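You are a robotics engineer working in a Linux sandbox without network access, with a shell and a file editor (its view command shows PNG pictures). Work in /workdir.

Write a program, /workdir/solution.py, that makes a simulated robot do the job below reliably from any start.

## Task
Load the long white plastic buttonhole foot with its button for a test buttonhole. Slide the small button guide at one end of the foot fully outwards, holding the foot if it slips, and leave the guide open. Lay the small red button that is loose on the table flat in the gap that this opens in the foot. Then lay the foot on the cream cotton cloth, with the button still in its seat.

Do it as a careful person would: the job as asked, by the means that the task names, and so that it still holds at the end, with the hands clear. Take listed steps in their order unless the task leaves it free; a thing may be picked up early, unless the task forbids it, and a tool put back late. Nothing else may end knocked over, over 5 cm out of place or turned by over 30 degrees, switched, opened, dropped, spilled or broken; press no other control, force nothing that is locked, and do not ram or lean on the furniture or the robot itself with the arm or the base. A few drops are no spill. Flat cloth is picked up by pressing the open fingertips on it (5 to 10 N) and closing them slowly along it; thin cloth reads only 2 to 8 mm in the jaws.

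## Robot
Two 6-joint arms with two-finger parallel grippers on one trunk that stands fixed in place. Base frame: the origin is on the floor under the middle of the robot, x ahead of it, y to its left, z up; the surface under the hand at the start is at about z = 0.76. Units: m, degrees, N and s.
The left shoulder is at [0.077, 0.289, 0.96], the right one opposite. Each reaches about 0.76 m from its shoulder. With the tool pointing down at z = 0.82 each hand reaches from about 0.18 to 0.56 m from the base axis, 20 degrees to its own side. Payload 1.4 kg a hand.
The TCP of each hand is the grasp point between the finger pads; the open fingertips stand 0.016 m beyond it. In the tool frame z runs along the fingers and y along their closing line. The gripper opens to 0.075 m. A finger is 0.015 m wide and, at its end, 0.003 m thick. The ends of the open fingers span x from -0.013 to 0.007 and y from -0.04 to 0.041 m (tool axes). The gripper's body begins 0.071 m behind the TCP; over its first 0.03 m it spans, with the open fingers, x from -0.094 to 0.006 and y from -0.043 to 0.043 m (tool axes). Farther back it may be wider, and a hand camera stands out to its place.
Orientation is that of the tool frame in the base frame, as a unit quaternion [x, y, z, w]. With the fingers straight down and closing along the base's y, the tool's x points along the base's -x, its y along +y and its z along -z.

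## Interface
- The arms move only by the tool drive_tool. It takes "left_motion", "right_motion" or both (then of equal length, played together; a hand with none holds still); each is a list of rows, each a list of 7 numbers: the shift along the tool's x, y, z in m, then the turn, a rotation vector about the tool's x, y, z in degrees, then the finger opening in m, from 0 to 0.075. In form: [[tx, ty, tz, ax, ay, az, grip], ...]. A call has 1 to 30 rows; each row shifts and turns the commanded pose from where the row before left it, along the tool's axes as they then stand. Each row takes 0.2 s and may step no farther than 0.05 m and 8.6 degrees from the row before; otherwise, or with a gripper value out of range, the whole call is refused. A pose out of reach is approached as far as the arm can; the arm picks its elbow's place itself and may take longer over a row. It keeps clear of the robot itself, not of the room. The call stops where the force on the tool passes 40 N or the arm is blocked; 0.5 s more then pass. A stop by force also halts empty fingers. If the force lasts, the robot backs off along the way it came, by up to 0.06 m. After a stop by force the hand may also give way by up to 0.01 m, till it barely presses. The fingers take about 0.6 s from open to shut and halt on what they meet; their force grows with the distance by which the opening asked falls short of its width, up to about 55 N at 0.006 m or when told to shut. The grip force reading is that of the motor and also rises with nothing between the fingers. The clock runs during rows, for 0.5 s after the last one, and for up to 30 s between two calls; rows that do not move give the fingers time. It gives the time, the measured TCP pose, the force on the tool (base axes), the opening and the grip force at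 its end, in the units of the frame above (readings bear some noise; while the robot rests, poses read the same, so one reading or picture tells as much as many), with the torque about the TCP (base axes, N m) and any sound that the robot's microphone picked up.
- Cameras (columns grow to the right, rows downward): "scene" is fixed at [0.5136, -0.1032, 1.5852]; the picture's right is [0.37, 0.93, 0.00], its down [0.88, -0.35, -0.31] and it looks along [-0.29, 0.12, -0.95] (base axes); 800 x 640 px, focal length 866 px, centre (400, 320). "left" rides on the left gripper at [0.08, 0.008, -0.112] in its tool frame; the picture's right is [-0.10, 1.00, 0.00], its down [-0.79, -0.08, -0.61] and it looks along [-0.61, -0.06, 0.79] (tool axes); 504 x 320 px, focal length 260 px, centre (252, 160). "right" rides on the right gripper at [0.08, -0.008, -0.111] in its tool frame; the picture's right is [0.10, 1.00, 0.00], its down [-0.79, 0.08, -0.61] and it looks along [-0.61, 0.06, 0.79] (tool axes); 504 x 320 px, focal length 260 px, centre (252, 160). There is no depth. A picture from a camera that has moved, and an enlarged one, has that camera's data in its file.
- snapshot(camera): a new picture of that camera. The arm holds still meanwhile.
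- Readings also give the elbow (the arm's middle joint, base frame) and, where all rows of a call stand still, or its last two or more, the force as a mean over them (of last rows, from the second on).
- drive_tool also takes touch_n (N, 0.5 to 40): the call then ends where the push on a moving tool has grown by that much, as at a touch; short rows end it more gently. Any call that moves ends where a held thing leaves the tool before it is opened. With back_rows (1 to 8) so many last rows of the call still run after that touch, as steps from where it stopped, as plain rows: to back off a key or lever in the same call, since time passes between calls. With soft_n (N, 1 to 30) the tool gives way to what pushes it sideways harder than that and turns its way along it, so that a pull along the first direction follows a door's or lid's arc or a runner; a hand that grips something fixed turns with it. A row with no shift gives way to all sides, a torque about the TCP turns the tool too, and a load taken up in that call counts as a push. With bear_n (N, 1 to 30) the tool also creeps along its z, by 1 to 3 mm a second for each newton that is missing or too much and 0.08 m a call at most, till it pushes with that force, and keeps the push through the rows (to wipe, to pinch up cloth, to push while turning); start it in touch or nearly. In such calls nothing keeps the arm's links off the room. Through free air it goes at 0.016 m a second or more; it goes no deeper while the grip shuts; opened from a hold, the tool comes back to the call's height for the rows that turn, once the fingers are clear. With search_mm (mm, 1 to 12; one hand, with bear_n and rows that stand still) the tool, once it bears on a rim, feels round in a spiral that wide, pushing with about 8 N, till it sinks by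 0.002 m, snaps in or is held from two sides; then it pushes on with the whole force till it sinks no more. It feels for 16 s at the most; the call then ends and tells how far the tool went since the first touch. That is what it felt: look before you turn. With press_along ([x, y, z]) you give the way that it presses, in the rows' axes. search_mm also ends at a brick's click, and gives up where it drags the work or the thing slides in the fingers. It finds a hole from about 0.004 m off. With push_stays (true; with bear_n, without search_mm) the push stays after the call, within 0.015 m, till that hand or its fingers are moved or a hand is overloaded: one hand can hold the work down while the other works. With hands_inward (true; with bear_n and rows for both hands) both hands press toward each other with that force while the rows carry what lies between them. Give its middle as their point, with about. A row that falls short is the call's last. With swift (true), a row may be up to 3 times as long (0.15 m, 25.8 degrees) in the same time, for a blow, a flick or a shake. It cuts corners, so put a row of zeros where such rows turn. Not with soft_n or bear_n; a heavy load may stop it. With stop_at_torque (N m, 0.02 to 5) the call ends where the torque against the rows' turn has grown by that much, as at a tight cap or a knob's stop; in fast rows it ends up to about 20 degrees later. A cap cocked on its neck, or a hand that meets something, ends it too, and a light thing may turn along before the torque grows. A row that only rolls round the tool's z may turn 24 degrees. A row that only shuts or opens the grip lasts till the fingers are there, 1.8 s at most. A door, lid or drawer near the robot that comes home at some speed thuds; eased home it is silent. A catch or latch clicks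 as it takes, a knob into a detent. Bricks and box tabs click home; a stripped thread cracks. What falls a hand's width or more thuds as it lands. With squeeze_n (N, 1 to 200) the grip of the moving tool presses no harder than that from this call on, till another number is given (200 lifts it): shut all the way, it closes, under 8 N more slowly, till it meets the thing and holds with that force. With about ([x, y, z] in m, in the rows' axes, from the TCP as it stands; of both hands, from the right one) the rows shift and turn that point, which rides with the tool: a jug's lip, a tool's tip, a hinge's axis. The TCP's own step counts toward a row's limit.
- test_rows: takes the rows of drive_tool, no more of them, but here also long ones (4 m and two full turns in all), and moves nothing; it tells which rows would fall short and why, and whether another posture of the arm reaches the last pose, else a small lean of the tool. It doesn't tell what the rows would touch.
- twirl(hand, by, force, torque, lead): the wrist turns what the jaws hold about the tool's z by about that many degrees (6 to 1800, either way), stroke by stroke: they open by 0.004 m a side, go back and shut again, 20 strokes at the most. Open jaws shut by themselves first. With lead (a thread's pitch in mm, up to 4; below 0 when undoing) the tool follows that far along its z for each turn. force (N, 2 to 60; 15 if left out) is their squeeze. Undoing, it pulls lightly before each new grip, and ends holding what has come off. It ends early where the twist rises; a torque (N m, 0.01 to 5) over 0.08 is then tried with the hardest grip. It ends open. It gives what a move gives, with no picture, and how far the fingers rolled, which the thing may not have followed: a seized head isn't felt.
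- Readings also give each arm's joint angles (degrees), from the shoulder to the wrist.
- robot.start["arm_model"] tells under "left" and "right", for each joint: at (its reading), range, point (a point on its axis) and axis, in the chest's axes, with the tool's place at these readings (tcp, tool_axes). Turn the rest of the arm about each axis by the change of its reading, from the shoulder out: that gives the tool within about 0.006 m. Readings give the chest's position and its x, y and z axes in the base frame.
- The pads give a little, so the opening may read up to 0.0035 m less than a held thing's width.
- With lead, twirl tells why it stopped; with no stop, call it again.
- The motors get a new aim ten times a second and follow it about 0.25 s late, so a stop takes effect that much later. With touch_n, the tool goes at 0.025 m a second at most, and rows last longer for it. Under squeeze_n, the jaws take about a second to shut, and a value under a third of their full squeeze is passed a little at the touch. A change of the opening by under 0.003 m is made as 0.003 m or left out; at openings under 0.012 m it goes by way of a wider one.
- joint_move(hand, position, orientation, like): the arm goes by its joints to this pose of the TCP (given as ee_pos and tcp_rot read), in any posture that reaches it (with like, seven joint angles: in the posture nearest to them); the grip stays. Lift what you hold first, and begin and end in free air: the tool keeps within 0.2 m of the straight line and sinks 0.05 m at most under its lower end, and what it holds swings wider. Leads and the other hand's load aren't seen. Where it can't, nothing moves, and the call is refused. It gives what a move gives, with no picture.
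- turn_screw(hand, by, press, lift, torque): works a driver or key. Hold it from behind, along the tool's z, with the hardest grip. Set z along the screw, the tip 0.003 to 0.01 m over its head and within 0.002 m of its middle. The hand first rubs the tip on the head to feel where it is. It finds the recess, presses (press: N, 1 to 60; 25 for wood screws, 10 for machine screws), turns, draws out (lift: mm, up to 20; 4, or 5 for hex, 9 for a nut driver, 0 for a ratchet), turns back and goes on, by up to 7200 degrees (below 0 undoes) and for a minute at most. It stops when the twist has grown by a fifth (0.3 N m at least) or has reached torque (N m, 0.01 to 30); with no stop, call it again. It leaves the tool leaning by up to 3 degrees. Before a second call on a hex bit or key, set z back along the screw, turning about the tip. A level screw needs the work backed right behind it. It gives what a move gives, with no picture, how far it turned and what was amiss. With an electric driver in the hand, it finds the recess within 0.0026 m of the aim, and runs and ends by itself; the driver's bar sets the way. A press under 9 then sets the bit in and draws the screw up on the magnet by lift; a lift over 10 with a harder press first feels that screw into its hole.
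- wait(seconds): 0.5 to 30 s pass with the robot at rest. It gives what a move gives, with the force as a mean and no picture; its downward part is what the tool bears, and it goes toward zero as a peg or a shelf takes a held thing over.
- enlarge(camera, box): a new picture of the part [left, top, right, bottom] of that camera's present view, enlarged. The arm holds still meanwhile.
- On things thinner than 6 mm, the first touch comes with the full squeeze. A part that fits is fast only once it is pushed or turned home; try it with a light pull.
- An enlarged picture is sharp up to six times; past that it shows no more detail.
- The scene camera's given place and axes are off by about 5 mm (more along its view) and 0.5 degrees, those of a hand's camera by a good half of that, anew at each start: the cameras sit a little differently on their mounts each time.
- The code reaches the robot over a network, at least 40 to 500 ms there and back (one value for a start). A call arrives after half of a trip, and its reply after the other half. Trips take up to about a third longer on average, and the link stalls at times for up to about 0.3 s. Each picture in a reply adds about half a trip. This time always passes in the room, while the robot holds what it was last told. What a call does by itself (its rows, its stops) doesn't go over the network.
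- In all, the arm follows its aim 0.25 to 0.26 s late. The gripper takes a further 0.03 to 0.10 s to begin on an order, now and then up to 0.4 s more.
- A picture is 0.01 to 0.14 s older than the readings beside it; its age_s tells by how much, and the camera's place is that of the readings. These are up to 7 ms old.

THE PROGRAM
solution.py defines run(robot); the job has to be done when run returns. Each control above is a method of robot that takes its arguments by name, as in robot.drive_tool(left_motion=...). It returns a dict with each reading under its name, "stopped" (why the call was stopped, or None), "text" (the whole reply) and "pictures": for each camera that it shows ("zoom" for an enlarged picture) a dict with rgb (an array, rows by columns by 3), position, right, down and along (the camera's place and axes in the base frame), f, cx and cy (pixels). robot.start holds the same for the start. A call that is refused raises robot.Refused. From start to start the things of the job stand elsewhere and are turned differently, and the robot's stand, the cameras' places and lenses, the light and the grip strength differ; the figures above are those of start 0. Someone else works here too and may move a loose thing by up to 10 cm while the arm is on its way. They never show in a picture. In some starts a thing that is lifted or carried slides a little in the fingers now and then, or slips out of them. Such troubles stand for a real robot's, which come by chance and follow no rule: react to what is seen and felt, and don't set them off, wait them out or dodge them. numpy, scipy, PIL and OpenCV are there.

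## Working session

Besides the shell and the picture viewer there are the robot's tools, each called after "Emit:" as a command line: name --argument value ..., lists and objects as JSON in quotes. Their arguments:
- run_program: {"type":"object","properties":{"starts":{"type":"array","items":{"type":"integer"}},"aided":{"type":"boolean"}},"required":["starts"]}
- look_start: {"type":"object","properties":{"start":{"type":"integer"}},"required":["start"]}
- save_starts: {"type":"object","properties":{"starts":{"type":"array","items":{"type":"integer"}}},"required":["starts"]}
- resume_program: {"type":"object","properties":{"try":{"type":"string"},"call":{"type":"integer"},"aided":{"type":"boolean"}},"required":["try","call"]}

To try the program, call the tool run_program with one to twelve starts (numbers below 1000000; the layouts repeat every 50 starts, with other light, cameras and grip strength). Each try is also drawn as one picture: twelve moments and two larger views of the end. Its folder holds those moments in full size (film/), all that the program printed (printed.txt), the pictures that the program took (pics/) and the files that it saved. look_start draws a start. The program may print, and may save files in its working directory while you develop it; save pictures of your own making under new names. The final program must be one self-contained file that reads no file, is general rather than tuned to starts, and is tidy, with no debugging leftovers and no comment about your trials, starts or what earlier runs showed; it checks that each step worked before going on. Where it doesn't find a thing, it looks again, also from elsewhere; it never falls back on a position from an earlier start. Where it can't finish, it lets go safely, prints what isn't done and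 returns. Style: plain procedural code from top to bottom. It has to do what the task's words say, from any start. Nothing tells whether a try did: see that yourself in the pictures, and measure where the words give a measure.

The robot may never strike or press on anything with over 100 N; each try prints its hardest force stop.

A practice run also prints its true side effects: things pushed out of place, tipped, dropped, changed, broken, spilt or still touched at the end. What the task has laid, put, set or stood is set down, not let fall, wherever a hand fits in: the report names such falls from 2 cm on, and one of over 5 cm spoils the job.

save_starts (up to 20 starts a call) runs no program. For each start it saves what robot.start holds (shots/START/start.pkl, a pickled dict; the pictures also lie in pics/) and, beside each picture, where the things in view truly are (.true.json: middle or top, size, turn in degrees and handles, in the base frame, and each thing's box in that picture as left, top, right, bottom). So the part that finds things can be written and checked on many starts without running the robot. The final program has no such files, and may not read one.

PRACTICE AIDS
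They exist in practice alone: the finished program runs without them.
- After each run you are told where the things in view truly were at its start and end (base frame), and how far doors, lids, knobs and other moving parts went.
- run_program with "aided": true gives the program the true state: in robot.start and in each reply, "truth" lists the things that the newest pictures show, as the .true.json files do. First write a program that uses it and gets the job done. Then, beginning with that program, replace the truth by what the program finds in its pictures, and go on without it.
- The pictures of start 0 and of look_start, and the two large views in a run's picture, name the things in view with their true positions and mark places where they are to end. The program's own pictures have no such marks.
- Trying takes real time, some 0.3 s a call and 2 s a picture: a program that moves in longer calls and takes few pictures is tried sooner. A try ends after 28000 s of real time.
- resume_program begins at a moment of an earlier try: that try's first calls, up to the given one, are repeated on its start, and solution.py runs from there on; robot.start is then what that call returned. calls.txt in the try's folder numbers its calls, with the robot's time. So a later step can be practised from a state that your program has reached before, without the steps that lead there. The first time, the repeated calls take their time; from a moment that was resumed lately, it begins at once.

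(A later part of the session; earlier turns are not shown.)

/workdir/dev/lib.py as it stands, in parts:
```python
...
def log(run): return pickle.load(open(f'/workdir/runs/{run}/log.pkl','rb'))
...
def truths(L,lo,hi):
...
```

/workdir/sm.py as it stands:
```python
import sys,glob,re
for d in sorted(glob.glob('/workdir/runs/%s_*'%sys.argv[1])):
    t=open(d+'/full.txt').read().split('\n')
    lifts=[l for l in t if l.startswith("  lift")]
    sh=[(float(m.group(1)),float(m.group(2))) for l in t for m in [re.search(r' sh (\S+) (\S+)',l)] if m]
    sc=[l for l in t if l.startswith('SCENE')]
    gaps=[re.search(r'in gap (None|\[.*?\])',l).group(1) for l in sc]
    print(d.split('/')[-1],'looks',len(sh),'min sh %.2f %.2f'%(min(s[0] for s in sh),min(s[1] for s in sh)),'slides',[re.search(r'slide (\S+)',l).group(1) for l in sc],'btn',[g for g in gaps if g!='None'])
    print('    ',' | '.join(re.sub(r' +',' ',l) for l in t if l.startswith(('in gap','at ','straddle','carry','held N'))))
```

Emit:
run_program --starts '[59,57,12,14,27,32,34,38]' --aided true

```text
start 59: the program ran to its end; ended at 215 s after 131 calls; force stops 0; side effects: none; picture: runs/018_start59/film.png
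truly, at the start (base frame, m): button guide plate middle [0.328, -0.043, 0.763], slid to 0.012 (shut 0.012, open 0.028); small button middle [0.378, 0.063, 0.761], turned -58.0 degrees; button seat top [0.317, -0.041, 0.763], turned 86.0 degrees; white buttonhole foot middle [0.382, -0.047, 0.764], turned 86.0 degrees; cotton sample piece middle [0.57, -0.018, 0.76], its own corners [[0.491, 0.047, 0.761], [0.497, -0.081, 0.76], [0.644, -0.08, 0.761], [0.638, 0.047, 0.76]], 100% lying open; lint brush middle [0.499, 0.258, 0.763], turned -78.0 degrees; cloth offcut middle [0.539, 0.167, 0.761], its own corners [[0.498, 0.193, 0.76], [0.53, 0.13, 0.76], [0.579, 0.142, 0.76], [0.547, 0.205, 0.76]], 100% lying open; buttonhole foot carriage middle [0.408, -0.047, 0.762], slid to -0.0 (shut 0.0, open 0.034); thimble middle [0.58, 0.265, 0.771], turned -90.0 degrees; small button middle [0.51, -0.122, 0.761], turned -27.0 degrees; tailors chalk middle [0.619, 0.122, 0.763], turned -64.0 degrees; zigzag presser foot middle [0.564, -0.215, 0.763], turned -90.0 degrees; spare bobbin middle [0.575, -0.275, 0.766], turned -52.0 degrees; small button middle [0.691, 0.165, 0.765], turned -11.0 degrees; large button middle [0.694, 0.201, 0.765], turned -55.0 degrees; large button middle [0.615, -0.115, 0.761], turned -77.0 degrees
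truly, at the end (base frame, m): button guide plate middle [0.529, -0.055, 0.764], slid to 0.028 (shut 0.012, open 0.028); small button middle [0.533, -0.05, 0.765], turned 3.0 degrees; button seat top [0.532, -0.051, 0.764], turned 131.0 degrees; white buttonhole foot middle [0.583, -0.009, 0.765], turned 131.0 degrees; cotton sample piece middle [0.574, -0.016, 0.76], its own corners [[0.496, 0.048, 0.761], [0.501, -0.079, 0.76], [0.648, -0.079, 0.761], [0.643, 0.049, 0.76]], 100% lying open; lint brush middle [0.499, 0.258, 0.763], turned -78.0 degrees; spare bobbin middle [0.575, -0.275, 0.766], turned -52.0 degrees; thimble middle [0.58, 0.265, 0.771], turned -90.0 degrees; zigzag presser foot middle [0.564, -0.215, 0.763], turned -90.0 degrees; creased cotton piece middle [0.578, 0.531, 0.773], its own corners [[0.473, 0.663, 0.774], [0.467, 0.42, 0.783], [0.667, 0.406, 0.774], [0.677, 0.649, 0.773]], 100% lying open; pressing board middle [0.575, 0.535, 0.766], turned -90.0 degrees; cloth offcut middle [0.539, 0.167, 0.761], its own corners [[0.498, 0.193, 0.76], [0.53, 0.13, 0.76], [0.579, 0.142, 0.76], [0.547, 0.205, 0.76]], 100% lying open; small button middle [0.51, -0.122, 0.761], turned -27.0 degrees; accessory tray middle [0.671, -0.296, 0.812], slid to 0.0 (shut 0.0, open 0.1); sewing machine middle [0.692, -0.42, 0.937], turned -90.0 degrees
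truly, parts that move: button guide plate slides from 12 (shut) to 28 (open) mm: 12 at the start, 12 to 28 on the way, 28 at the end; buttonhole foot carriage slides from 0 (shut) to 34 (open) mm: -0 at the start, -0.1 to 0.1 on the way, 0 at the end; accessory tray slides from 0 (shut) to 100 (open) mm: 0 at the start, 0 to 0 on the way, 0 at the end
Done.

start 57: the program ran to its end; ended at 202 s after 137 calls; force stops 0; side effects: none; picture: runs/018_start57/film.png
truly, at the start (base frame, m): button guide plate middle [0.402, -0.075, 0.763], slid to 0.012 (shut 0.012, open 0.028); small button middle [0.478, 0.045, 0.761], turned 86.0 degrees; button seat top [0.405, -0.085, 0.763], turned -162.0 degrees; white buttonhole foot middle [0.386, -0.023, 0.764], turned -162.0 degrees; cotton sample piece middle [0.57, -0.068, 0.76], its own corners [[0.491, -0.003, 0.761], [0.497, -0.131, 0.76], [0.644, -0.13, 0.761], [0.638, -0.002, 0.76]], 100% lying open; buttonhole foot carriage middle [0.376, 0.001, 0.762], slid to -0.0 (shut 0.0, open 0.034); small button middle [0.51, -0.172, 0.761], turned -27.0 degrees; zigzag presser foot middle [0.565, -0.265, 0.763], turned -90.0 degrees; spare bobbin middle [0.575, -0.325, 0.766], turned -52.0 degrees; large button middle [0.615, -0.165, 0.761], turned -77.0 degrees; lint brush middle [0.499, 0.208, 0.763], turned -78.0 degrees; cloth offcut middle [0.539, 0.118, 0.761], its own corners [[0.498, 0.143, 0.76], [0.53, 0.08, 0.76], [0.579, 0.092, 0.76], [0.547, 0.155, 0.76]], 100% lying open; bobbin cover latch middle [0.669, -0.37, 0.847], slid to -0.0 (shut 0.0, open 0.003); accessory tray middle [0.671, -0.346, 0.812], slid to 0.0 (shut 0.0, open 0.1); bobbin cover middle [0.673, -0.4, 0.847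], turned -90.0 degrees; presser foot lever middle [0.675, -0.477, 0.939], turned to 0.8 degrees (shut 0.0, open 55.0)
truly, at the end (base frame, m): button guide plate middle [0.527, -0.104, 0.764], slid to 0.0279 (shut 0.012, open 0.028); small button middle [0.531, -0.102, 0.765], turned -98.0 degrees; button seat top [0.531, -0.1, 0.764], turned 131.0 degrees; white buttonhole foot middle [0.581, -0.058, 0.765], turned 131.0 degrees; cotton sample piece middle [0.569, -0.068, 0.76], its own corners [[0.491, -0.003, 0.761], [0.497, -0.131, 0.76], [0.644, -0.13, 0.761], [0.638, -0.003, 0.76]], 100% lying open; left table drawer middle [0.396, 0.33, 0.654], slid to 0.0 (shut 0.0, open 0.3); lint brush middle [0.499, 0.208, 0.763], turned -78.0 degrees; spare bobbin middle [0.575, -0.325, 0.766], turned -52.0 degrees; zigzag presser foot middle [0.565, -0.265, 0.763], turned -90.0 degrees; creased cotton piece middle [0.578, 0.481, 0.773], its own corners [[0.473, 0.613, 0.774], [0.467, 0.37, 0.783], [0.667, 0.356, 0.774], [0.677, 0.599, 0.773]], 100% lying open; small button middle [0.51, -0.172, 0.761], turned -27.0 degrees; pressing board middle [0.575, 0.485, 0.766], turned -90.0 degrees; thimble middle [0.58, 0.215, 0.771], turned -90.0 degrees; cloth offcut middle [0.539, 0.118, 0.761], its own corners [[0.498, 0.143, 0.76], [0.53, 0.08, 0.76], [0.579, 0.092, 0.76], [0.547, 0.155, 0.76]], 100% lying open; accessory tray middle [0.671, -0.346, 0.812], slid to 0.0 (shut 0.0, open 0.1); sewing machine middle [0.692, -0.47, 0.937], turned -90.0 degrees
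truly, parts that move: button guide plate slides from 12 (shut) to 28 (open) mm: 12 at the start, 12 to 28 on the way, 27.9 at the end; buttonhole foot carriage slides from 0 (shut) to 34 (open) mm: -0 at the start, -0.1 to 0.1 on the way, -0 at the end; bobbin cover latch slides from 0 (shut) to 3 (open) mm: -0 at the start, -0 to -0 on the way, -0 at the end; accessory tray slides from 0 (shut) to 100 (open) mm: 0 at the start, 0 to 0 on the way, 0 at the end; presser foot lever turns from 0 (shut) to 55 (open) degrees: 0.8 at the start, 0.8 to 0.8 on the way, 0.8 at the end; left table drawer slides from 0 (shut) to 300 (open) mm: 0 at the start, 0 to 0 on the way, 0 at the end
Done.

start 12: the program ran to its end; ended at 360 s after 228 calls; force stops 0; side effects: none; picture: runs/018_start12/film.png
truly, at the start (base frame, m): button guide plate middle [0.378, 0.112, 0.763], slid to 0.012 (shut 0.012, open 0.028); small button middle [0.484, 0.166, 0.761], turned -119.0 degrees; button seat top [0.379, 0.122, 0.763], turned -1.0 degrees; white buttonhole foot middle [0.376, 0.056, 0.764], turned -1.0 degrees; cotton sample piece middle [0.57, 0.032, 0.76], its own corners [[0.491, 0.097, 0.761], [0.497, -0.031, 0.76], [0.644, -0.03, 0.761], [0.638, 0.097, 0.76]], 100% lying open; buttonhole foot carriage middle [0.377, 0.031, 0.762], slid to -0.0 (shut 0.0, open 0.034); lint brush middle [0.499, 0.308, 0.763], turned -78.0 degrees; cloth offcut middle [0.539, 0.217, 0.761], its own corners [[0.498, 0.243, 0.76], [0.53, 0.18, 0.76], [0.579, 0.192, 0.76], [0.547, 0.255, 0.76]], 100% lying open; small button middle [0.51, -0.072, 0.761], turned -27.0 degrees; thimble middle [0.58, 0.315, 0.771], turned -90.0 degrees; tailors chalk middle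 [0.619, 0.172, 0.763], turned -64.0 degrees; zigzag presser foot middle [0.564, -0.165, 0.763], turned -90.0 degrees; large button middle [0.615, -0.065, 0.761], turned -77.0 degrees; spare bobbin middle [0.575, -0.225, 0.766], turned -52.0 degrees; start and stop key middle [0.637, -0.275, 0.946], slid to -0.0 (shut 0.0, open 0.003); small button middle [0.691, 0.215, 0.765], turned -11.0 degrees
truly, at the end (base frame, m): button guide plate middle [0.534, 0.067, 0.764], slid to 0.028 (shut 0.012, open 0.028); small button middle [0.539, 0.063, 0.765], turned -166.0 degrees; button seat top [0.538, 0.064, 0.764], turned 48.0 degrees; white buttonhole foot middle [0.586, 0.019, 0.765], turned 48.0 degrees; cotton sample piece middle [0.572, 0.028, 0.761], its own corners [[0.493, 0.091, 0.766], [0.5, -0.034, 0.76], [0.646, -0.033, 0.762], [0.639, 0.095, 0.76]], 100% lying open; lint brush middle [0.499, 0.308, 0.763], turned -78.0 degrees; thimble middle [0.58, 0.315, 0.771], turned -90.0 degrees; cloth offcut middle [0.539, 0.217, 0.761], its own corners [[0.498, 0.243, 0.76], [0.53, 0.18, 0.76], [0.579, 0.192, 0.76], [0.547, 0.255, 0.76]], 100% lying open; stitch length dial middle [0.631, -0.496, 0.928], turned to 45.0 degrees (shut -90.0, open 90.0); spare bobbin middle [0.575, -0.225, 0.766], turned -52.0 degrees; speed slider middle [0.633, -0.496, 0.867], slid to -0.0 (shut -0.015, open 0.015); pressing board middle [0.575, 0.585, 0.766], turned -90.0 degrees; zigzag presser foot middle [0.564, -0.165, 0.763], turned -90.0 degrees; bobbin cover middle [0.673, -0.301, 0.847], turned -90.0 degrees; thread bobbin middle [0.674, -0.301, 0.84], turned -44.0 degrees; bobbin cover latch middle [0.669, -0.271, 0.847], slid to -0.0 (shut 0.0, open 0.003)
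truly, parts that move: button guide plate slides from 12 (shut) to 28 (open) mm: 12 at the start, 12 to 28 on the way, 28 at the end; buttonhole foot carriage slides from 0 (shut) to 34 (open) mm: -0 at the start, -0.1 to 0.1 on the way, -0 at the end; start and stop key slides from 0 (shut) to 3 (open) mm: -0 at the start, -0 to -0 on the way, -0 at the end; presser foot lever turns from 0 (shut) to 55 (open) degrees: 0.8 at the start, 0.8 to 0.8 on the way, 0.8 at the end; speed slider slides from -15 (shut) to 15 (open) mm: -0 at the start, -0 to -0 on the way, -0 at the end; stitch length dial turns from -90 (shut) to 90 (open) degrees: 45 at the start, 45 to 45 on the way, 45 at the end; bobbin cover latch slides from 0 (shut) to 3 (open) mm: -0 at the start, -0 to -0 on the way, -0 at the end
Done.

start 14: the program ran to its end; ended at 205 s after 169 calls; force stops 0; side effects: none; picture: runs/018_start14/film.png
truly, at the start (base frame, m): button guide plate middle [0.457, -0.017, 0.763], slid to 0.012 (shut 0.012, open 0.028); small button middle [0.372, 0.086, 0.761], turned -59.0 degrees; button seat top [0.461, -0.026, 0.763], turned -154.0 degrees; white buttonhole foot middle [0.433, 0.033, 0.764], turned -154.0 degrees; cotton sample piece middle [0.57, -0.018, 0.76], its own corners [[0.491, 0.047, 0.761], [0.497, -0.081, 0.76], [0.644, -0.08, 0.761], [0.638, 0.047, 0.76]], 100% lying open; buttonhole foot carriage middle [0.42, 0.055, 0.762], slid to -0.0 (shut 0.0, open 0.034); lint brush middle [0.499, 0.258, 0.763], turned -78.0 degrees; cloth offcut middle [0.539, 0.167, 0.761], its own corners [[0.498, 0.193, 0.76], [0.53, 0.13, 0.76], [0.579, 0.142, 0.76], [0.547, 0.205, 0.76]], 100% lying open; thimble middle [0.58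, 0.265, 0.771], turned -90.0 degrees; small button middle [0.51, -0.122, 0.761], turned -27.0 degrees; tailors chalk middle [0.619, 0.122, 0.763], turned -64.0 degrees; zigzag presser foot middle [0.564, -0.215, 0.763], turned -90.0 degrees; spare bobbin middle [0.575, -0.275, 0.766], turned -52.0 degrees; small button middle [0.691, 0.165, 0.765], turned -11.0 degrees; large button middle [0.694, 0.201, 0.765], turned -55.0 degrees; large button middle [0.615, -0.115, 0.761], turned -77.0 degrees
truly, at the end (base frame, m): button guide plate middle [0.525, -0.054, 0.764], slid to 0.028 (shut 0.012, open 0.028); small button middle [0.526, -0.05, 0.765], turned -163.0 degrees; button seat top [0.528, -0.049, 0.764], turned 132.0 degrees; white buttonhole foot middle [0.578, -0.007, 0.765], turned 132.0 degrees; cotton sample piece middle [0.571, -0.017, 0.76], its own corners [[0.494, 0.05, 0.761], [0.496, -0.078, 0.76], [0.643, -0.081, 0.761], [0.641, 0.047, 0.76]], 100% lying open; lint brush middle [0.499, 0.258, 0.763], turned -78.0 degrees; spare bobbin middle [0.575, -0.275, 0.766], turned -52.0 degrees; thimble middle [0.58, 0.265, 0.771], turned -90.0 degrees; creased cotton piece middle [0.578, 0.531, 0.773], its own corners [[0.473, 0.663, 0.774], [0.467, 0.42, 0.783], [0.667, 0.406, 0.774], [0.677, 0.649, 0.773]], 100% lying open; zigzag presser foot middle [0.564, -0.215, 0.763], turned -90.0 degrees; pressing board middle [0.575, 0.535, 0.766], turned -90.0 degrees; cloth offcut middle [0.539, 0.167, 0.761], its own corners [[0.498, 0.193, 0.76], [0.53, 0.13, 0.76], [0.579, 0.142, 0.76], [0.547, 0.205, 0.76]], 100% lying open; small button middle [0.51, -0.122, 0.761], turned -27.0 degrees; accessory tray middle [0.671, -0.296, 0.812], slid to 0.0 (shut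 0.0, open 0.1); sewing machine middle [0.692, -0.42, 0.937], turned -90.0 degrees
truly, parts that move: button guide plate slides from 12 (shut) to 28 (open) mm: 12 at the start, 12 to 28 on the way, 28 at the end; buttonhole foot carriage slides from 0 (shut) to 34 (open) mm: -0 at the start, -0 to 0.1 on the way, -0 at the end; accessory tray slides from 0 (shut) to 100 (open) mm: 0 at the start, 0 to 0 on the way, 0 at the end; presser foot lever turns from 0 (shut) to 55 (open) degrees: 0.8 at the start, 0.8 to 0.8 on the way, 0.8 at the end
Done.

start 27: the program ran to its end; ended at 445 s after 231 calls; force stops 0; side effects: none; picture: runs/018_start27/film.png
truly, at the start (base frame, m): button guide plate middle [0.537, 0.126, 0.763], slid to 0.012 (shut 0.012, open 0.028); small button middle [0.432, 0.194, 0.761], turned 146.0 degrees; button seat top [0.547, 0.125, 0.763], turned -93.0 degrees; white buttonhole foot middle [0.482, 0.129, 0.764], turned -93.0 degrees; cotton sample piece middle [0.57, 0.032, 0.76], its own corners [[0.491, 0.097, 0.761], [0.497, -0.031, 0.76], [0.644, -0.03, 0.761], [0.638, 0.097, 0.76]], 100% lying open; buttonhole foot carriage middle [0.456, 0.129, 0.762], slid to -0.0 (shut 0.0, open 0.034); lint brush middle [0.499, 0.308, 0.763], turned -78.0 degrees; cloth offcut middle [0.539, 0.217, 0.761], its own corners [[0.498, 0.243, 0.76], [0.53, 0.18, 0.76], [0.579, 0.192, 0.76], [0.547, 0.255, 0.76]], 100% lying open; thimble middle [0.58, 0.315, 0.771], turned -90.0 degrees; small button middle [0.51, -0.072, 0.761], turned -27.0 degrees; tailors chalk middle [0.619, 0.172, 0.763], turned -64.0 degrees; zigzag presser foot middle [0.564, -0.165, 0.763], turned -90.0 degrees; spare bobbin middle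 [0.575, -0.225, 0.766], turned -52.0 degrees; small button middle [0.691, 0.215, 0.765], turned -11.0 degrees; large button middle [0.615, -0.065, 0.761], turned -77.0 degrees; large button middle [0.694, 0.251, 0.765], turned -55.0 degrees
truly, at the end (base frame, m): button guide plate middle [0.612, 0.003, 0.764], slid to 0.0276 (shut 0.012, open 0.028); small button middle [0.608, 0.005, 0.765], turned 125.0 degrees; button seat top [0.608, 0.005, 0.764], turned -129.0 degrees; white buttonhole foot middle [0.558, 0.048, 0.765], turned -129.0 degrees; cotton sample piece middle [0.569, 0.032, 0.76], its own corners [[0.491, 0.097, 0.761], [0.497, -0.031, 0.76], [0.644, -0.029, 0.761], [0.638, 0.098, 0.76]], 100% lying open; lint brush middle [0.499, 0.308, 0.763], turned -78.0 degrees; thimble middle [0.58, 0.315, 0.771], turned -90.0 degrees; cloth offcut middle [0.539, 0.217, 0.761], its own corners [[0.498, 0.243, 0.76], [0.53, 0.18, 0.76], [0.579, 0.192, 0.76], [0.547, 0.255, 0.76]], 100% lying open; spare bobbin middle [0.575, -0.225, 0.766], turned -52.0 degrees; creased cotton piece middle [0.578, 0.581, 0.773], its own corners [[0.473, 0.713, 0.774], [0.467, 0.47, 0.783], [0.667, 0.456, 0.774], [0.677, 0.699, 0.773]], 100% lying open; pressing board middle [0.575, 0.585, 0.766], turned -90.0 degrees; zigzag presser foot middle [0.564, -0.165, 0.763], turned -90.0 degrees; sewing machine middle [0.692, -0.37, 0.937], turned -90.0 degrees; small button middle [0.51, -0.072, 0.761], turned -27.0 degrees; tailors chalk middle [0.619, 0.172, 0.763], turned -64.0 degrees; accessory tray middle [0.671, -0.246, 0.812], slid to 0.0 (shut 0.0, open 0.1)
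truly, parts that move: button guide plate slides from 12 (shut) to 28 (open) mm: 12 at the start, 12 to 28 on the way, 27.6 at the end; buttonhole foot carriage slides from 0 (shut) to 34 (open) mm: -0 at the start, -0.1 to 0.1 on the way, -0 at the end; presser foot lever turns from 0 (shut) to 55 (open) degrees: 0.8 at the start, 0.8 to 0.8 on the way, 0.8 at the end; accessory tray slides from 0 (shut) to 100 (open) mm: 0 at the start, 0 to 0 on the way, 0 at the end
Setback: no hand reaches both the button and a bare place for the foot
Setback: no hand reaches both the button and a bare place for the foot
Setback: no hand reaches both the button and a bare place for the foot
Setback: no hand reaches both the button and a bare place for the foot
Setback: no hand reaches both the button and a bare place for the foot
Setback: no hand reaches both the button and a bare place for the foot
Setback: no hand reaches both the button and a bare place for the foot
Setback: no hand reaches both the button and a bare place for the foot
Setback: no hand reaches both the button and a bare place for the foot
Setback: no hand reaches both the button and a bare place for the foot
Setback: no hand reaches both the button and a bare place for the foot
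Not done: seat the button; lay the foot on the cloth

start 32: the program ran to its end; ended at 599 s after 449 calls; force stops 0; side effects: none; picture: runs/018_start32/film.png
truly, at the start (base frame, m): button guide plate middle [0.379, -0.098, 0.763], slid to 0.012 (shut 0.012, open 0.028); small button middle [0.474, 0.064, 0.761], turned 169.0 degrees; button seat top [0.373, -0.106, 0.763], turned 146.0 degrees; white buttonhole foot middle [0.412, -0.053, 0.764], turned 146.0 degrees; cotton sample piece middle [0.57, -0.068, 0.76], its own corners [[0.491, -0.003, 0.761], [0.497, -0.131, 0.76], [0.644, -0.13, 0.761], [0.638, -0.003, 0.76]], 100% lying open; buttonhole foot carriage middle [0.425, -0.031, 0.762], slid to -0.0 (shut 0.0, open 0.034); small button middle [0.51, -0.172, 0.761], turned -27.0 degrees; lint brush middle [0.499, 0.208, 0.763], turned -78.0 degrees; cloth offcut middle [0.539, 0.117, 0.761], its own corners [[0.498, 0.143, 0.76], [0.53, 0.08, 0.76], [0.579, 0.092, 0.76], [0.547, 0.155, 0.76]], 100% lying open; zigzag presser foot middle [0.564, -0.265, 0.763], turned -90.0 degrees; thimble middle [0.58, 0.215, 0.771], turned -90.0 degrees; tailors chalk middle [0.619, 0.072, 0.763], turned -64.0 degrees; spare bobbin middle [0.575, -0.325, 0.766], turned -52.0 degrees; large button middle [0.615, -0.165, 0.761], turned -77.0 degrees
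truly, at the end (base frame, m): button guide plate middle [0.396, -0.118, 0.763], slid to 0.0271 (shut 0.012, open 0.028); small button middle [0.41, -0.118, 0.763], turned -46.0 degrees; button seat top [0.399, -0.114, 0.763], turned 139.0 degrees; white buttonhole foot middle [0.443, -0.066, 0.764], turned 139.0 degrees; cotton sample piece middle [0.57, -0.068, 0.76], its own corners [[0.491, -0.003, 0.761], [0.497, -0.131, 0.76], [0.644, -0.13, 0.761], [0.638, -0.003, 0.76]], 100% lying open; lint brush middle [0.499, 0.208, 0.763], turned -78.0 degrees; spare bobbin middle [0.575, -0.325, 0.766], turned -52.0 degrees; small button middle [0.51, -0.172, 0.761], turned -27.0 degrees; zigzag presser foot middle [0.564, -0.265, 0.763], turned -90.0 degrees; creased cotton piece middle [0.578, 0.481, 0.773], its own corners [[0.473, 0.613, 0.774], [0.467, 0.37, 0.783], [0.667, 0.356, 0.774], [0.677, 0.599, 0.773]], 100% lying open; pressing board middle [0.575, 0.485, 0.766], turned -90.0 degrees; thimble middle [0.58, 0.215, 0.771], turned -90.0 degrees; cloth offcut middle [0.539, 0.117, 0.761], its own corners [[0.498, 0.143, 0.76], [0.53, 0.08, 0.76], [0.579, 0.092, 0.76], [0.547, 0.155, 0.76]], 100% lying open; buttonhole foot carriage middle [0.458, -0.045, 0.762], slid to 0.0 (shut 0.0, open 0.034); accessory tray middle [0.671, -0.346, 0.812], slid to 0.0 (shut 0.0, open 0.1); large button middle [0.615, -0.165, 0.761], turned -77.0 degrees
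truly, parts that move: button guide plate slides from 12 (shut) to 28 (open) mm: 12 at the start, 12 to 28 on the way, 27.1 at the end; buttonhole foot carriage slides from 0 (shut) to 34 (open) mm: -0 at the start, -0.1 to 0.1 on the way, 0 at the end; accessory tray slides from 0 (shut) to 100 (open) mm: 0 at the start, 0 to 0 on the way, 0 at the end
  TEXT 136 ['stopped in row 7 (right hand): the held thing left the tool; the commanded pose is now the measured one']
Setback: the right arm stopped: stopped in row 7 (right hand): the held thing left the tool; the commanded pose is now the measured one
Setback: the fingers closed on nothing, or on the wrong thing
Setback: the button is no longer where it was
Setback: the button is no longer where it was
Setback: the button is no longer where it was
Setback: the button is no longer where it was
Setback: the fingers closed on nothing, or on the wrong thing
  TEXT 406 ['stopped in row 5 (right hand): the held thing left the tool; the commanded pose is now the measured one']
Setback: the right arm stopped: stopped in row 5 (right hand): the held thing left the tool; the commanded pose is now the measured one
Setback: the button is no longer where it was
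Setback: the button is no longer where it was
Not done: seat the button; lay the foot on the cloth

start 34: the program ran to its end; ended at 214 s after 140 calls; force stops 0; side effects: none; picture: runs/018_start34/film.png
truly, at the start (base frame, m): button guide plate middle [0.466, 0.014, 0.763], slid to 0.012 (shut 0.012, open 0.028); small button middle [0.493, 0.165, 0.761], turned -47.0 degrees; button seat top [0.466, 0.004, 0.763], turned 180.0 degrees; white buttonhole foot middle [0.468, 0.069, 0.764], turned 180.0 degrees; cotton sample piece middle [0.57, 0.032, 0.76], its own corners [[0.491, 0.097, 0.761], [0.497, -0.031, 0.76], [0.644, -0.03, 0.761], [0.638, 0.098, 0.76]], 100% lying open; lint brush middle [0.499, 0.308, 0.763], turned -78.0 degrees; cloth offcut middle [0.539, 0.218, 0.761], its own corners [[0.498, 0.243, 0.76], [0.53, 0.18, 0.76], [0.579, 0.192, 0.76], [0.547, 0.255, 0.76]], 100% lying open; buttonhole foot carriage middle [0.466, 0.095, 0.762], slid to -0.0 (shut 0.0, open 0.034); thimble middle [0.58, 0.315, 0.771], turned -90.0 degrees; tailors chalk middle [0.619, 0.172, 0.763], turned -64.0 degrees; small button middle [0.691, 0.215, 0.765], turned -11.0 degrees; large button middle [0.694, 0.251, 0.765], turned -55.0 degrees; small button middle [0.711, 0.244, 0.765], turned -51.0 degrees; large button middle [0.709, 0.299, 0.765], turned -22.0 degrees; large button middle [0.713, 0.262, 0.765], turned -31.0 degrees; small button middle [0.713, 0.281, 0.765], turned -25.0 degrees
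truly, at the end (base frame, m): button guide plate middle [0.613, -0.004, 0.764], slid to 0.028 (shut 0.012, open 0.028); small button middle [0.609, -0.002, 0.765], turned -132.0 degrees; button seat top [0.609, -0.001, 0.764], turned -130.0 degrees; white buttonhole foot middle [0.56, 0.043, 0.765], turned -130.0 degrees; cotton sample piece middle [0.57, 0.032, 0.76], its own corners [[0.493, 0.097, 0.761], [0.497, -0.03, 0.76], [0.644, -0.031, 0.761], [0.64, 0.097, 0.76]], 100% lying open; lint brush middle [0.499, 0.308, 0.763], turned -78.0 degrees; thimble middle [0.58, 0.315, 0.771], turned -90.0 degrees; cloth offcut middle [0.539, 0.218, 0.761], its own corners [[0.498, 0.243, 0.76], [0.53, 0.18, 0.76], [0.579, 0.192, 0.76], [0.547, 0.255, 0.76]], 100% lying open; spare bobbin middle [0.575, -0.225, 0.766], turned -52.0 degrees; zigzag presser foot middle [0.565, -0.165, 0.763], turned -90.0 degrees; bobbin cover middle [0.673, -0.3, 0.847], turned -90.0 degrees; thread bobbin middle [0.674, -0.3, 0.84], turned -44.0 degrees; bobbin cover latch middle [0.669, -0.27, 0.847], slid to -0.0 (shut 0.0, open 0.003); sewing machine middle [0.692, -0.37, 0.937], turned -90.0 degrees; small button middle [0.51, -0.072, 0.761], turned -27.0 degrees; accessory tray middle [0.671, -0.246, 0.812], slid to 0.0 (shut 0.0, open 0.1)
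truly, parts that move: button guide plate slides from 12 (shut) to 28 (open) mm: 12 at the start, 12 to 28 on the way, 28 at the end; buttonhole foot carriage slides from 0 (shut) to 34 (open) mm: -0 at the start, -0 to -0 on the way, -0 at the end; presser foot lever turns from 0 (shut) to 55 (open) degrees: 0.8 at the start, 0.8 to 0.8 on the way, 0.8 at the end; bobbin cover latch slides from 0 (shut) to 3 (open) mm: -0 at the start, -0 to -0 on the way, -0 at the end; accessory tray slides from 0 (shut) to 100 (open) mm: 0 at the start, 0 to 0 on the way, 0 at the end
Done.

start 38: the program ran to its end; ended at 195 s after 147 calls; force stops 0; side effects: none; picture: runs/018_start38/film.png
truly, at the start (base frame, m): button guide plate middle [0.47, 0.05, 0.763], slid to 0.012 (shut 0.012, open 0.028); small button middle [0.371, 0.101, 0.761], turned 21.0 degrees; button seat top [0.48, 0.052, 0.763], turned -71.0 degrees; white buttonhole foot middle [0.417, 0.032, 0.764], turned -71.0 degrees; cotton sample piece middle [0.57, -0.018, 0.76], its own corners [[0.491, 0.047, 0.761], [0.497, -0.081, 0.76], [0.644, -0.08, 0.761], [0.638, 0.047, 0.76]], 100% lying open; small button middle [0.51, -0.122, 0.761], turned -27.0 degrees; buttonhole foot carriage middle [0.394, 0.022, 0.762], slid to -0.0 (shut 0.0, open 0.034); lint brush middle [0.499, 0.258, 0.763], turned -78.0 degrees; cloth offcut middle [0.539, 0.167, 0.761], its own corners [[0.498, 0.193, 0.76], [0.53, 0.13, 0.76], [0.579, 0.142, 0.76], [0.547, 0.205, 0.76]], 100% lying open; zigzag presser foot middle [0.564, -0.215, 0.763], turned -90.0 degrees; thimble middle [0.58, 0.265, 0.771], turned -90.0 degrees; large button middle [0.615, -0.115, 0.761], turned -77.0 degrees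; tailors chalk middle [0.619, 0.122, 0.763], turned -64.0 degrees; start and stop key middle [0.637, -0.325, 0.946], slid to -0.0 (shut 0.0, open 0.003); reverse key middle [0.637, -0.325, 0.972], slid to -0.0 (shut 0.0, open 0.003); accessory tray middle [0.671, -0.296, 0.812], slid to 0.0 (shut 0.0, open 0.1)
truly, at the end (base frame, m): button guide plate middle [0.609, 0.024, 0.764], slid to 0.0279 (shut 0.012, open 0.028); small button middle [0.607, 0.02, 0.765], turned 85.0 degrees; button seat top [0.605, 0.02, 0.764], turned -50.0 degrees; white buttonhole foot middle [0.554, -0.021, 0.765], turned -50.0 degrees; cotton sample piece middle [0.57, -0.018, 0.76], its own corners [[0.491, 0.046, 0.761], [0.497, -0.081, 0.76], [0.644, -0.08, 0.761], [0.638, 0.048, 0.76]], 100% lying open; lint brush middle [0.499, 0.258, 0.763], turned -78.0 degrees; spare bobbin middle [0.575, -0.275, 0.766], turned -52.0 degrees; start and stop key middle [0.637, -0.325, 0.946], slid to -0.0 (shut 0.0, open 0.003); reverse key middle [0.637, -0.325, 0.972], slid to -0.0 (shut 0.0, open 0.003); thimble middle [0.58, 0.265, 0.771], turned -90.0 degrees; zigzag presser foot middle [0.564, -0.215, 0.763], turned -90.0 degrees; creased cotton piece middle [0.578, 0.531, 0.773], its own corners [[0.473, 0.663, 0.774], [0.467, 0.42, 0.783], [0.667, 0.406, 0.774], [0.677, 0.649, 0.773]], 100% lying open; pressing board middle [0.575, 0.535, 0.766], turned -90.0 degrees; cloth offcut middle [0.539, 0.167, 0.761], its own corners [[0.498, 0.193, 0.76], [0.53, 0.13, 0.76], [0.579, 0.142, 0.76], [0.547, 0.205, 0.76]], 100% lying open; small button middle [0.51, -0.122, 0.761], turned -27.0 degrees; bobbin cover latch middle [0.669, -0.321, 0.847], slid to -0.0 (shut 0.0, open 0.003)
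truly, parts that move: button guide plate slides from 12 (shut) to 28 (open) mm: 12 at the start, 12 to 28 on the way, 27.9 at the end; buttonhole foot carriage slides from 0 (shut) to 34 (open) mm: -0 at the start, -0 to 0.1 on the way, -0 at the end; start and stop key slides from 0 (shut) to 3 (open) mm: -0 at the start, -0 to -0 on the way, -0 at the end; reverse key slides from 0 (shut) to 3 (open) mm: -0 at the start, -0 to -0 on the way, -0 at the end; accessory tray slides from 0 (shut) to 100 (open) mm: 0 at the start, 0 to 0 on the way, 0 at the end; bobbin cover latch slides from 0 (shut) to 3 (open) mm: -0 at the start, -0 to -0 on the way, -0 at the end
Done.
```

```bash
cd /workdir && python3 sm.py 018 | cut -c1-420; grep -v "^  look\|grip\|sank" runs/018_start27/full.txt | cut -c1-200 | head -30; grep -h "lift" runs/018_start{59,57,14,34}/full.txt | awk '{printf "%.1f ",$2}'
```

```text
018_start12 looks 26 min sh 0.82 0.80 slides ['-0.1', '16.0', '15.9', '16.0', '16.0', '16.1'] btn ['[64.9 -3.6  3. ]', '[64.4 -5.2  3. ]', '[64.2  0.2  3. ]', '[64.4  0.3  3. ]']
     in gap [-0.6 0. -0.9] | at button [-1.7 -0.7 -0. ] | at seat [-0.5 -1.1 -0.4] | carry 25.0 0.026000000000000002 3.141592653589793 1 | straddle [ 0.4 -1.8 -0. ] | straddle [-1.5 -1.1 -0.5] | carry 29.999999999999996 0.026000000000000002 3.141592653589793 1 | straddle [-1.7 -0.6 0.4]
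018_start14 looks 18 min sh 0.88 0.53 slides ['-0.3', '15.7', '15.7', '16.0'] btn ['[66.9 -2.2  3. ]', '[67.3 -0.8  3. ]']
     in gap [-0.2 -0.6 -1.4] | at button [-1.3 -0.1 -0. ] | at seat [ 0.1 -1.1 -0.7] | carry 25.0 0.026000000000000002 3.141592653589793 2 | straddle [ 0.1 -0.4 0.1]
018_start27 looks 15 min sh 0.96 0.91 slides ['0.0', '15.8', '15.6', '15.6', '15.5', '15.5', '15.6', '15.5', '15.5', '15.6', '15.5', '15.5', '15.6', '15.5', '15.5'] btn ['[65.6  0.5  3. ]']
     in gap [ 0.9 0.3 -0.4] | at button [-0.2 1. -0. ] | at seat [ 0.7 -0.1 0.5] | carry 20.0 -0.015 0 3 | straddle [-0.6 0.4 -1.4]
018_start32 looks 49 min sh 0.85 0.57 slides ['-0.2', '15.8', '15.8', '15.8', '1.8', '15.4', '15.4', '15.4', '15.4', '15.4', '15.9', '15.9', '15.8', '15.8', '15.0'] btn ['[66.6  0.2  3. ]', '[67.1  0.2  3. ]']
     in gap [-0.1 0.6 -1.5] | at button [-2.6 -1.6 -0. ] | at button [ 1.5 0.1 -0. ] | at seat [-0.7 -0.5 -0.9] | carry 14.999999999999998 0.026000000000000002 3.141592653589793 2 | straddle [ 2.1 -0. -1.4] | at button [3.4 0.8 0. ] | at button [-0.1 0.4 0. ] | in gap [-0.1 0.6 -1.6] | at button [2.3 1.1 0. ] | at button [-1.9 -0.1 -0. ] | at seat [-5.9 -0.8 -1.6] | at seat [ 0.1 -0.4 -2.2] | carry 14.999999999999998
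018_start34 looks 15 min sh 0.95 0.88 slides ['-0.2', '15.8', '15.8', '15.1'] btn ['[67.  -0.1  3. ]', '[66.8 -0.2  3. ]']
     in gap [ 0.3 1.1 -0.7] | at button [-1.1 -0.6 -0. ] | at seat [ 1.7 -0.1 -0.3] | carry 20.0 -0.015 0 3 | straddle [-0.5 -0.3 -1.6]
018_start38 looks 16 min sh 0.92 0.86 slides ['-0.5', '15.6', '15.5', '15.6'] btn ['[66.3 -0.9  3. ]', '[66.4 -1.   3. ]']
     in gap [ 1.1 -0.5 0.1] | at button [-2.2 1.6 -0. ] | at seat [ 0.5 -0.8 0.1] | carry 20.0 -0.015 0 0 | straddle [-0.6 -0.4 -1.2]
018_start57 looks 15 min sh 0.87 0.91 slides ['-0.0', '16.0', '16.0', '16.0'] btn ['[66.7 -0.4  3. ]', '[66.7  2.2  3. ]']
     in gap [-0.5 -1.2 -1.4] | at button [-0.5 0.6 -0. ] | at seat [ 0.5 -0.7 0.7] | carry 20.0 0.026000000000000002 3.141592653589793 2 | straddle [ 1. -2.1 -1.6]
018_start59 looks 15 min sh 0.93 0.85 slides ['-0.5', '15.5', '15.6', '16.0'] btn ['[64.4 -1.6  3. ]', '[64.5 -0.6  3. ]']
     in gap [-0.4 -0.2 -1.6] | at button [ 0.8 1. -0. ] | at seat [-1.6 -0.4 -1.3] | carry 20.0 0.026000000000000002 3.141592653589793 2 | straddle [-0.2 -0.6 -0.5]
SCENE foot [491.4 131.1 760. ] yaw -2.3 slide 0.0 shares 1.00 0.99 button [441.1 197.4 760. ] in gap None cloth [577.  36. 760.] 0 0.92
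in gap [ 0.9  0.3 -0.4]
SCENE foot [483.4 131.3 760. ] yaw -2.3 slide 15.8 shares 1.00 0.99 button [441.  197.4 760. ] in gap None cloth [577.  36. 760.] 0 0.92
at button [-0.2  1.  -0. ]
held [ 0.  -0.  -0.2] 0.0139
held [-0.6 -0.2  0.1] 0.0139
at seat [ 0.7 -0.1  0.5]
  lift -0.19999999999997886
  lift -0.19276644371801854
  lift 0.00723355628195943
  lift 0.00723355628195943
  lift 0.6000486350130609
  lift 0.6239005027530711
  lift 0.3239005027531041
  lift 0.10827114133216043
  lift 0.7082711413320943
SCENE foot [483.7 131.3 760. ] yaw -2.4 slide 15.6 shares 1.00 1.00 button None in gap [65.6  0.5  3. ] cloth [577.  36. 760.] 0 0.92
carry 20.0 -0.015 0 3
straddle [-0.6  0.4 -1.4]
  pic 111 tip [455.7 128.6 777.3] gap 0.0197
  pic 113 tip [550.   48.5 781. ] gap 0.0197
  pic 116 tip [545.3  53.6 764.4] gap 0.0197
  lift -0.19000357219301023
  lift -0.19999999999997886
  lift -0.09999999999998987
  lift 0.22244405590676664
  lift -0.17755594409330033
  lift -0.09000357219302124
  lift -0.17755594409330033
  lift 0.22244405590676664
0.7 1.0 -1.1 -0.6 -0.9 0.3 3.6 2.3 2.7 -0.1 -0.1 0.1 0.4 0.3 0.4 0.5 1.4 1.0 0.7 0.7 0.4 3.5 0.3 0.2 0.3 1.6 1.8 
```

View /workdir/runs/018_start27/film.png

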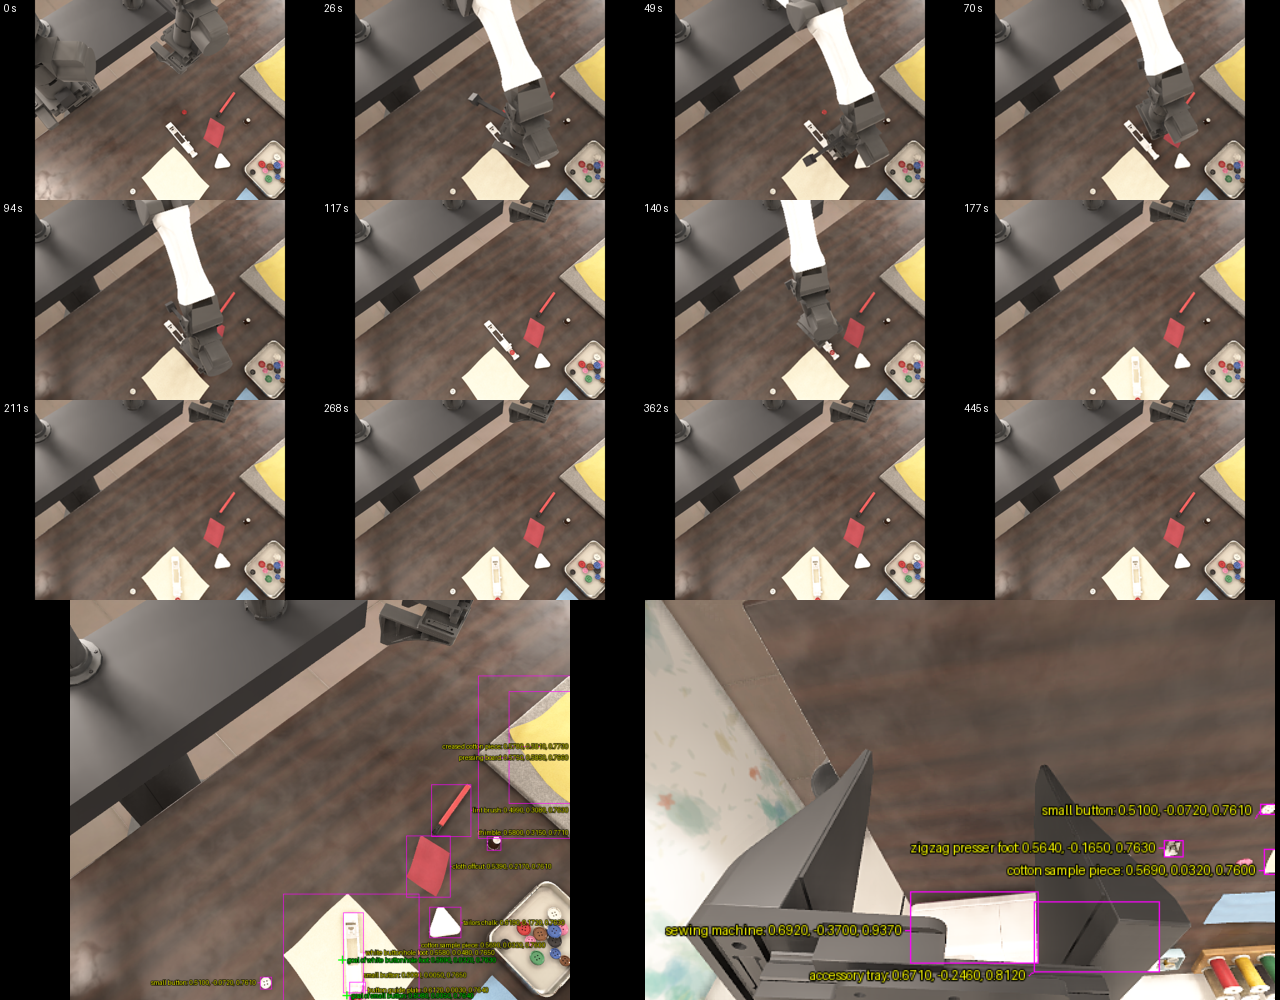

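```bash
cd /workdir && grep SCENE runs/018_start27/full.txt | sed -n 4,5p | cut -c1-200; grep -v "^  look\|grip\|sank\|lift" runs/018_start32/full.txt | cut -c1-170 | sed -n 8,80p; python3 - <<'E'
exec(open('/workdir/dev/lib.py').read())
L=log('018_start32')
truths(L,128,142); truths(L,395,412)
E
```

```text
SCENE foot [567.7  49.7 760. ] yaw -38.6 slide 15.6 shares 1.00 1.00 button [624.3  -7.2 760. ] in gap None cloth [577.  36. 760.] 0 0.90
SCENE foot [567.7  49.7 760. ] yaw -38.6 slide 15.5 shares 1.00 1.00 button [626.2  -7.3 760. ] in gap None cloth [577.  36. 760.] 0 0.90
at seat [-0.7 -0.5 -0.9]
SCENE foot [409.4 -45.4 760. ] yaw -126.5 slide 15.8 shares 0.99 1.00 button None in gap [66.6  0.2  3. ] cloth [562. -66. 760.] 0 0.92
carry 14.999999999999998 0.026000000000000002 3.141592653589793 2
straddle [ 2.1 -0.  -1.4]
  pic 135 tip [393.2 -59.9 780.7] gap 0.0199
  TEXT 136 ['stopped in row 7 (right hand): the held thing left the tool; the commanded pose is now the measured one']
Setback: the right arm stopped: stopped in row 7 (right hand): the held thing left the tool; the commanded pose is now the measured one
SCENE foot [437.7 -49.6 760. ] yaw -127.3 slide 15.8 shares 1.00 1.00 button [ 408.  -112.1  760. ] in gap None cloth [562. -66. 760.] 0 0.91
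at button [3.4 0.8 0. ]
at button [-0.1  0.4  0. ]
Setback: the fingers closed on nothing, or on the wrong thing
SCENE foot [425.2 -63.  760. ] yaw -126.8 slide 1.8 shares 1.00 0.99 button [ 408.3 -117.   760. ] in gap None cloth [562. -66. 760.] 0 0.92
in gap [-0.1  0.6 -1.6]
SCENE foot [429.3 -59.  760. ] yaw -128.3 slide 15.4 shares 1.00 0.99 button [ 408.3 -116.7  760. ] in gap None cloth [562. -66. 760.] 0 0.92
Setback: the button is no longer where it was
SCENE foot [429.3 -59.  760. ] yaw -128.3 slide 15.4 shares 1.00 0.99 button [ 408.3 -116.7  760. ] in gap None cloth [562. -66. 760.] 0 0.92
Setback: the button is no longer where it was
SCENE foot [429.3 -59.  760. ] yaw -128.3 slide 15.4 shares 1.00 0.99 button [ 408.3 -117.   760. ] in gap None cloth [562. -66. 760.] 0 0.92
Setback: the button is no longer where it was
SCENE foot [429.3 -59.  760. ] yaw -128.3 slide 15.4 shares 1.00 0.99 button [ 408.2 -116.8  760. ] in gap None cloth [562. -66. 760.] 0 0.92
Setback: the button is no longer where it was
SCENE foot [429.3 -59.  760. ] yaw -128.3 slide 15.4 shares 1.00 0.99 button [ 408.2 -116.9  760. ] in gap None cloth [562. -66. 760.] 0 0.92
at button [2.3 1.1 0. ]
Setback: the fingers closed on nothing, or on the wrong thing
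SCENE foot [425.4 -63.  760. ] yaw -128.5 slide 15.9 shares 1.00 1.00 button [ 408.1 -116.9  760. ] in gap None cloth [562. -66. 760.] 0 0.92
at button [-1.9 -0.1 -0. ]
held [-2.6  0.  -0. ] 0.0139
held [-2.8  0.1 -0. ] 0.0139
at seat [-5.9 -0.8 -1.6]
held [-2.7  0.1 -0. ] 0.0139
held [-2.9  0.  -0. ] 0.0139
at seat [ 0.1 -0.4 -2.2]
SCENE foot [421.1 -64.1 760. ] yaw -130.3 slide 15.9 shares 1.00 0.99 button None in gap [67.1  0.2  3. ] cloth [562. -66. 760.] 0 0.92
carry 14.999999999999998 0.026000000000000002 3.141592653589793 2
straddle [-0.8  0.5 -1.2]
  pic 405 tip [405.9 -75.4 779. ] gap 0.0199
  TEXT 406 ['stopped in row 5 (right hand): the held thing left the tool; the commanded pose is now the measured one']
Setback: the right arm stopped: stopped in row 5 (right hand): the held thing left the tool; the commanded pose is now the measured one
SCENE foot [437.7 -62.9 760. ] yaw -130.6 slide 15.8 shares 1.00 1.00 button [ 405.5 -118.4  760. ] in gap None cloth [565. -66. 760.] 0 0.91
Setback: the button is no longer where it was
SCENE foot [437.7 -62.9 760. ] yaw -130.6 slide 15.8 shares 1.00 1.00 button [ 405.5 -118.4  760. ] in gap None cloth [565. -66. 760.] 0 0.91
Setback: the button is no longer where it was
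SCENE foot [436.4 -63.3 760. ] yaw -130.9 slide 15.0 shares 1.00 1.00 button [ 404.8 -118.   760. ] in gap None cloth [562. -66. 760.] 0 0.91
Not done: seat the button; lay the foot on the cloth
 T 131 foot [0.416, -0.048, 0.764] 144.0 tilt 0 guide 0.028 btn (array([ 1.4 , -0.22,  1.  ]), 0)
 T 135 foot [0.415, -0.049, 0.778] 143.0 tilt 0 guide 0.028 btn (array([ 1.4, -0.2,  1. ]), 0)
 T 140 foot [0.444, -0.052, 0.764] 143.0 tilt 0 guide 0.028 btn (array([ 0.57, 14.2 ,  0.  ]), 12)
 T 141 foot [0.444, -0.052, 0.764] 143.0 tilt 0 guide 0.028 btn (array([ 0.57, 14.2 ,  0.  ]), 12)
 T 142 foot [0.444, -0.052, 0.764] 143.0 tilt 0 guide 0.028 btn (array([ 0.57, 14.2 ,  0.  ]), 12)
 T 396 foot [0.428, -0.066, 0.764] 140.0 tilt 0 guide 0.028 btn (array([ 1.41, -0.12,  1.  ]), 0)
 T 401 foot [0.428, -0.066, 0.764] 140.0 tilt 0 guide 0.028 btn (array([ 1.41, -0.12,  1.  ]), 0)
 T 405 foot [0.426, -0.068, 0.776] 140.0 tilt 1 guide 0.028 btn (array([ 1.41, -0.12,  2.  ]), 1)
 T 410 foot [0.444, -0.065, 0.764] 139.0 tilt 0 guide 0.028 btn (array([-4.2 , 10.93,  0.  ]), 165)
 T 411 foot [0.444, -0.065, 0.764] 139.0 tilt 0 guide 0.028 btn (array([-4.2 , 10.93,  0.  ]), 165)
 T 412 foot [0.444, -0.065, 0.764] 139.0 tilt 0 guide 0.028 btn (array([-4.2 , 10.93,  0.  ]), 165)
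```

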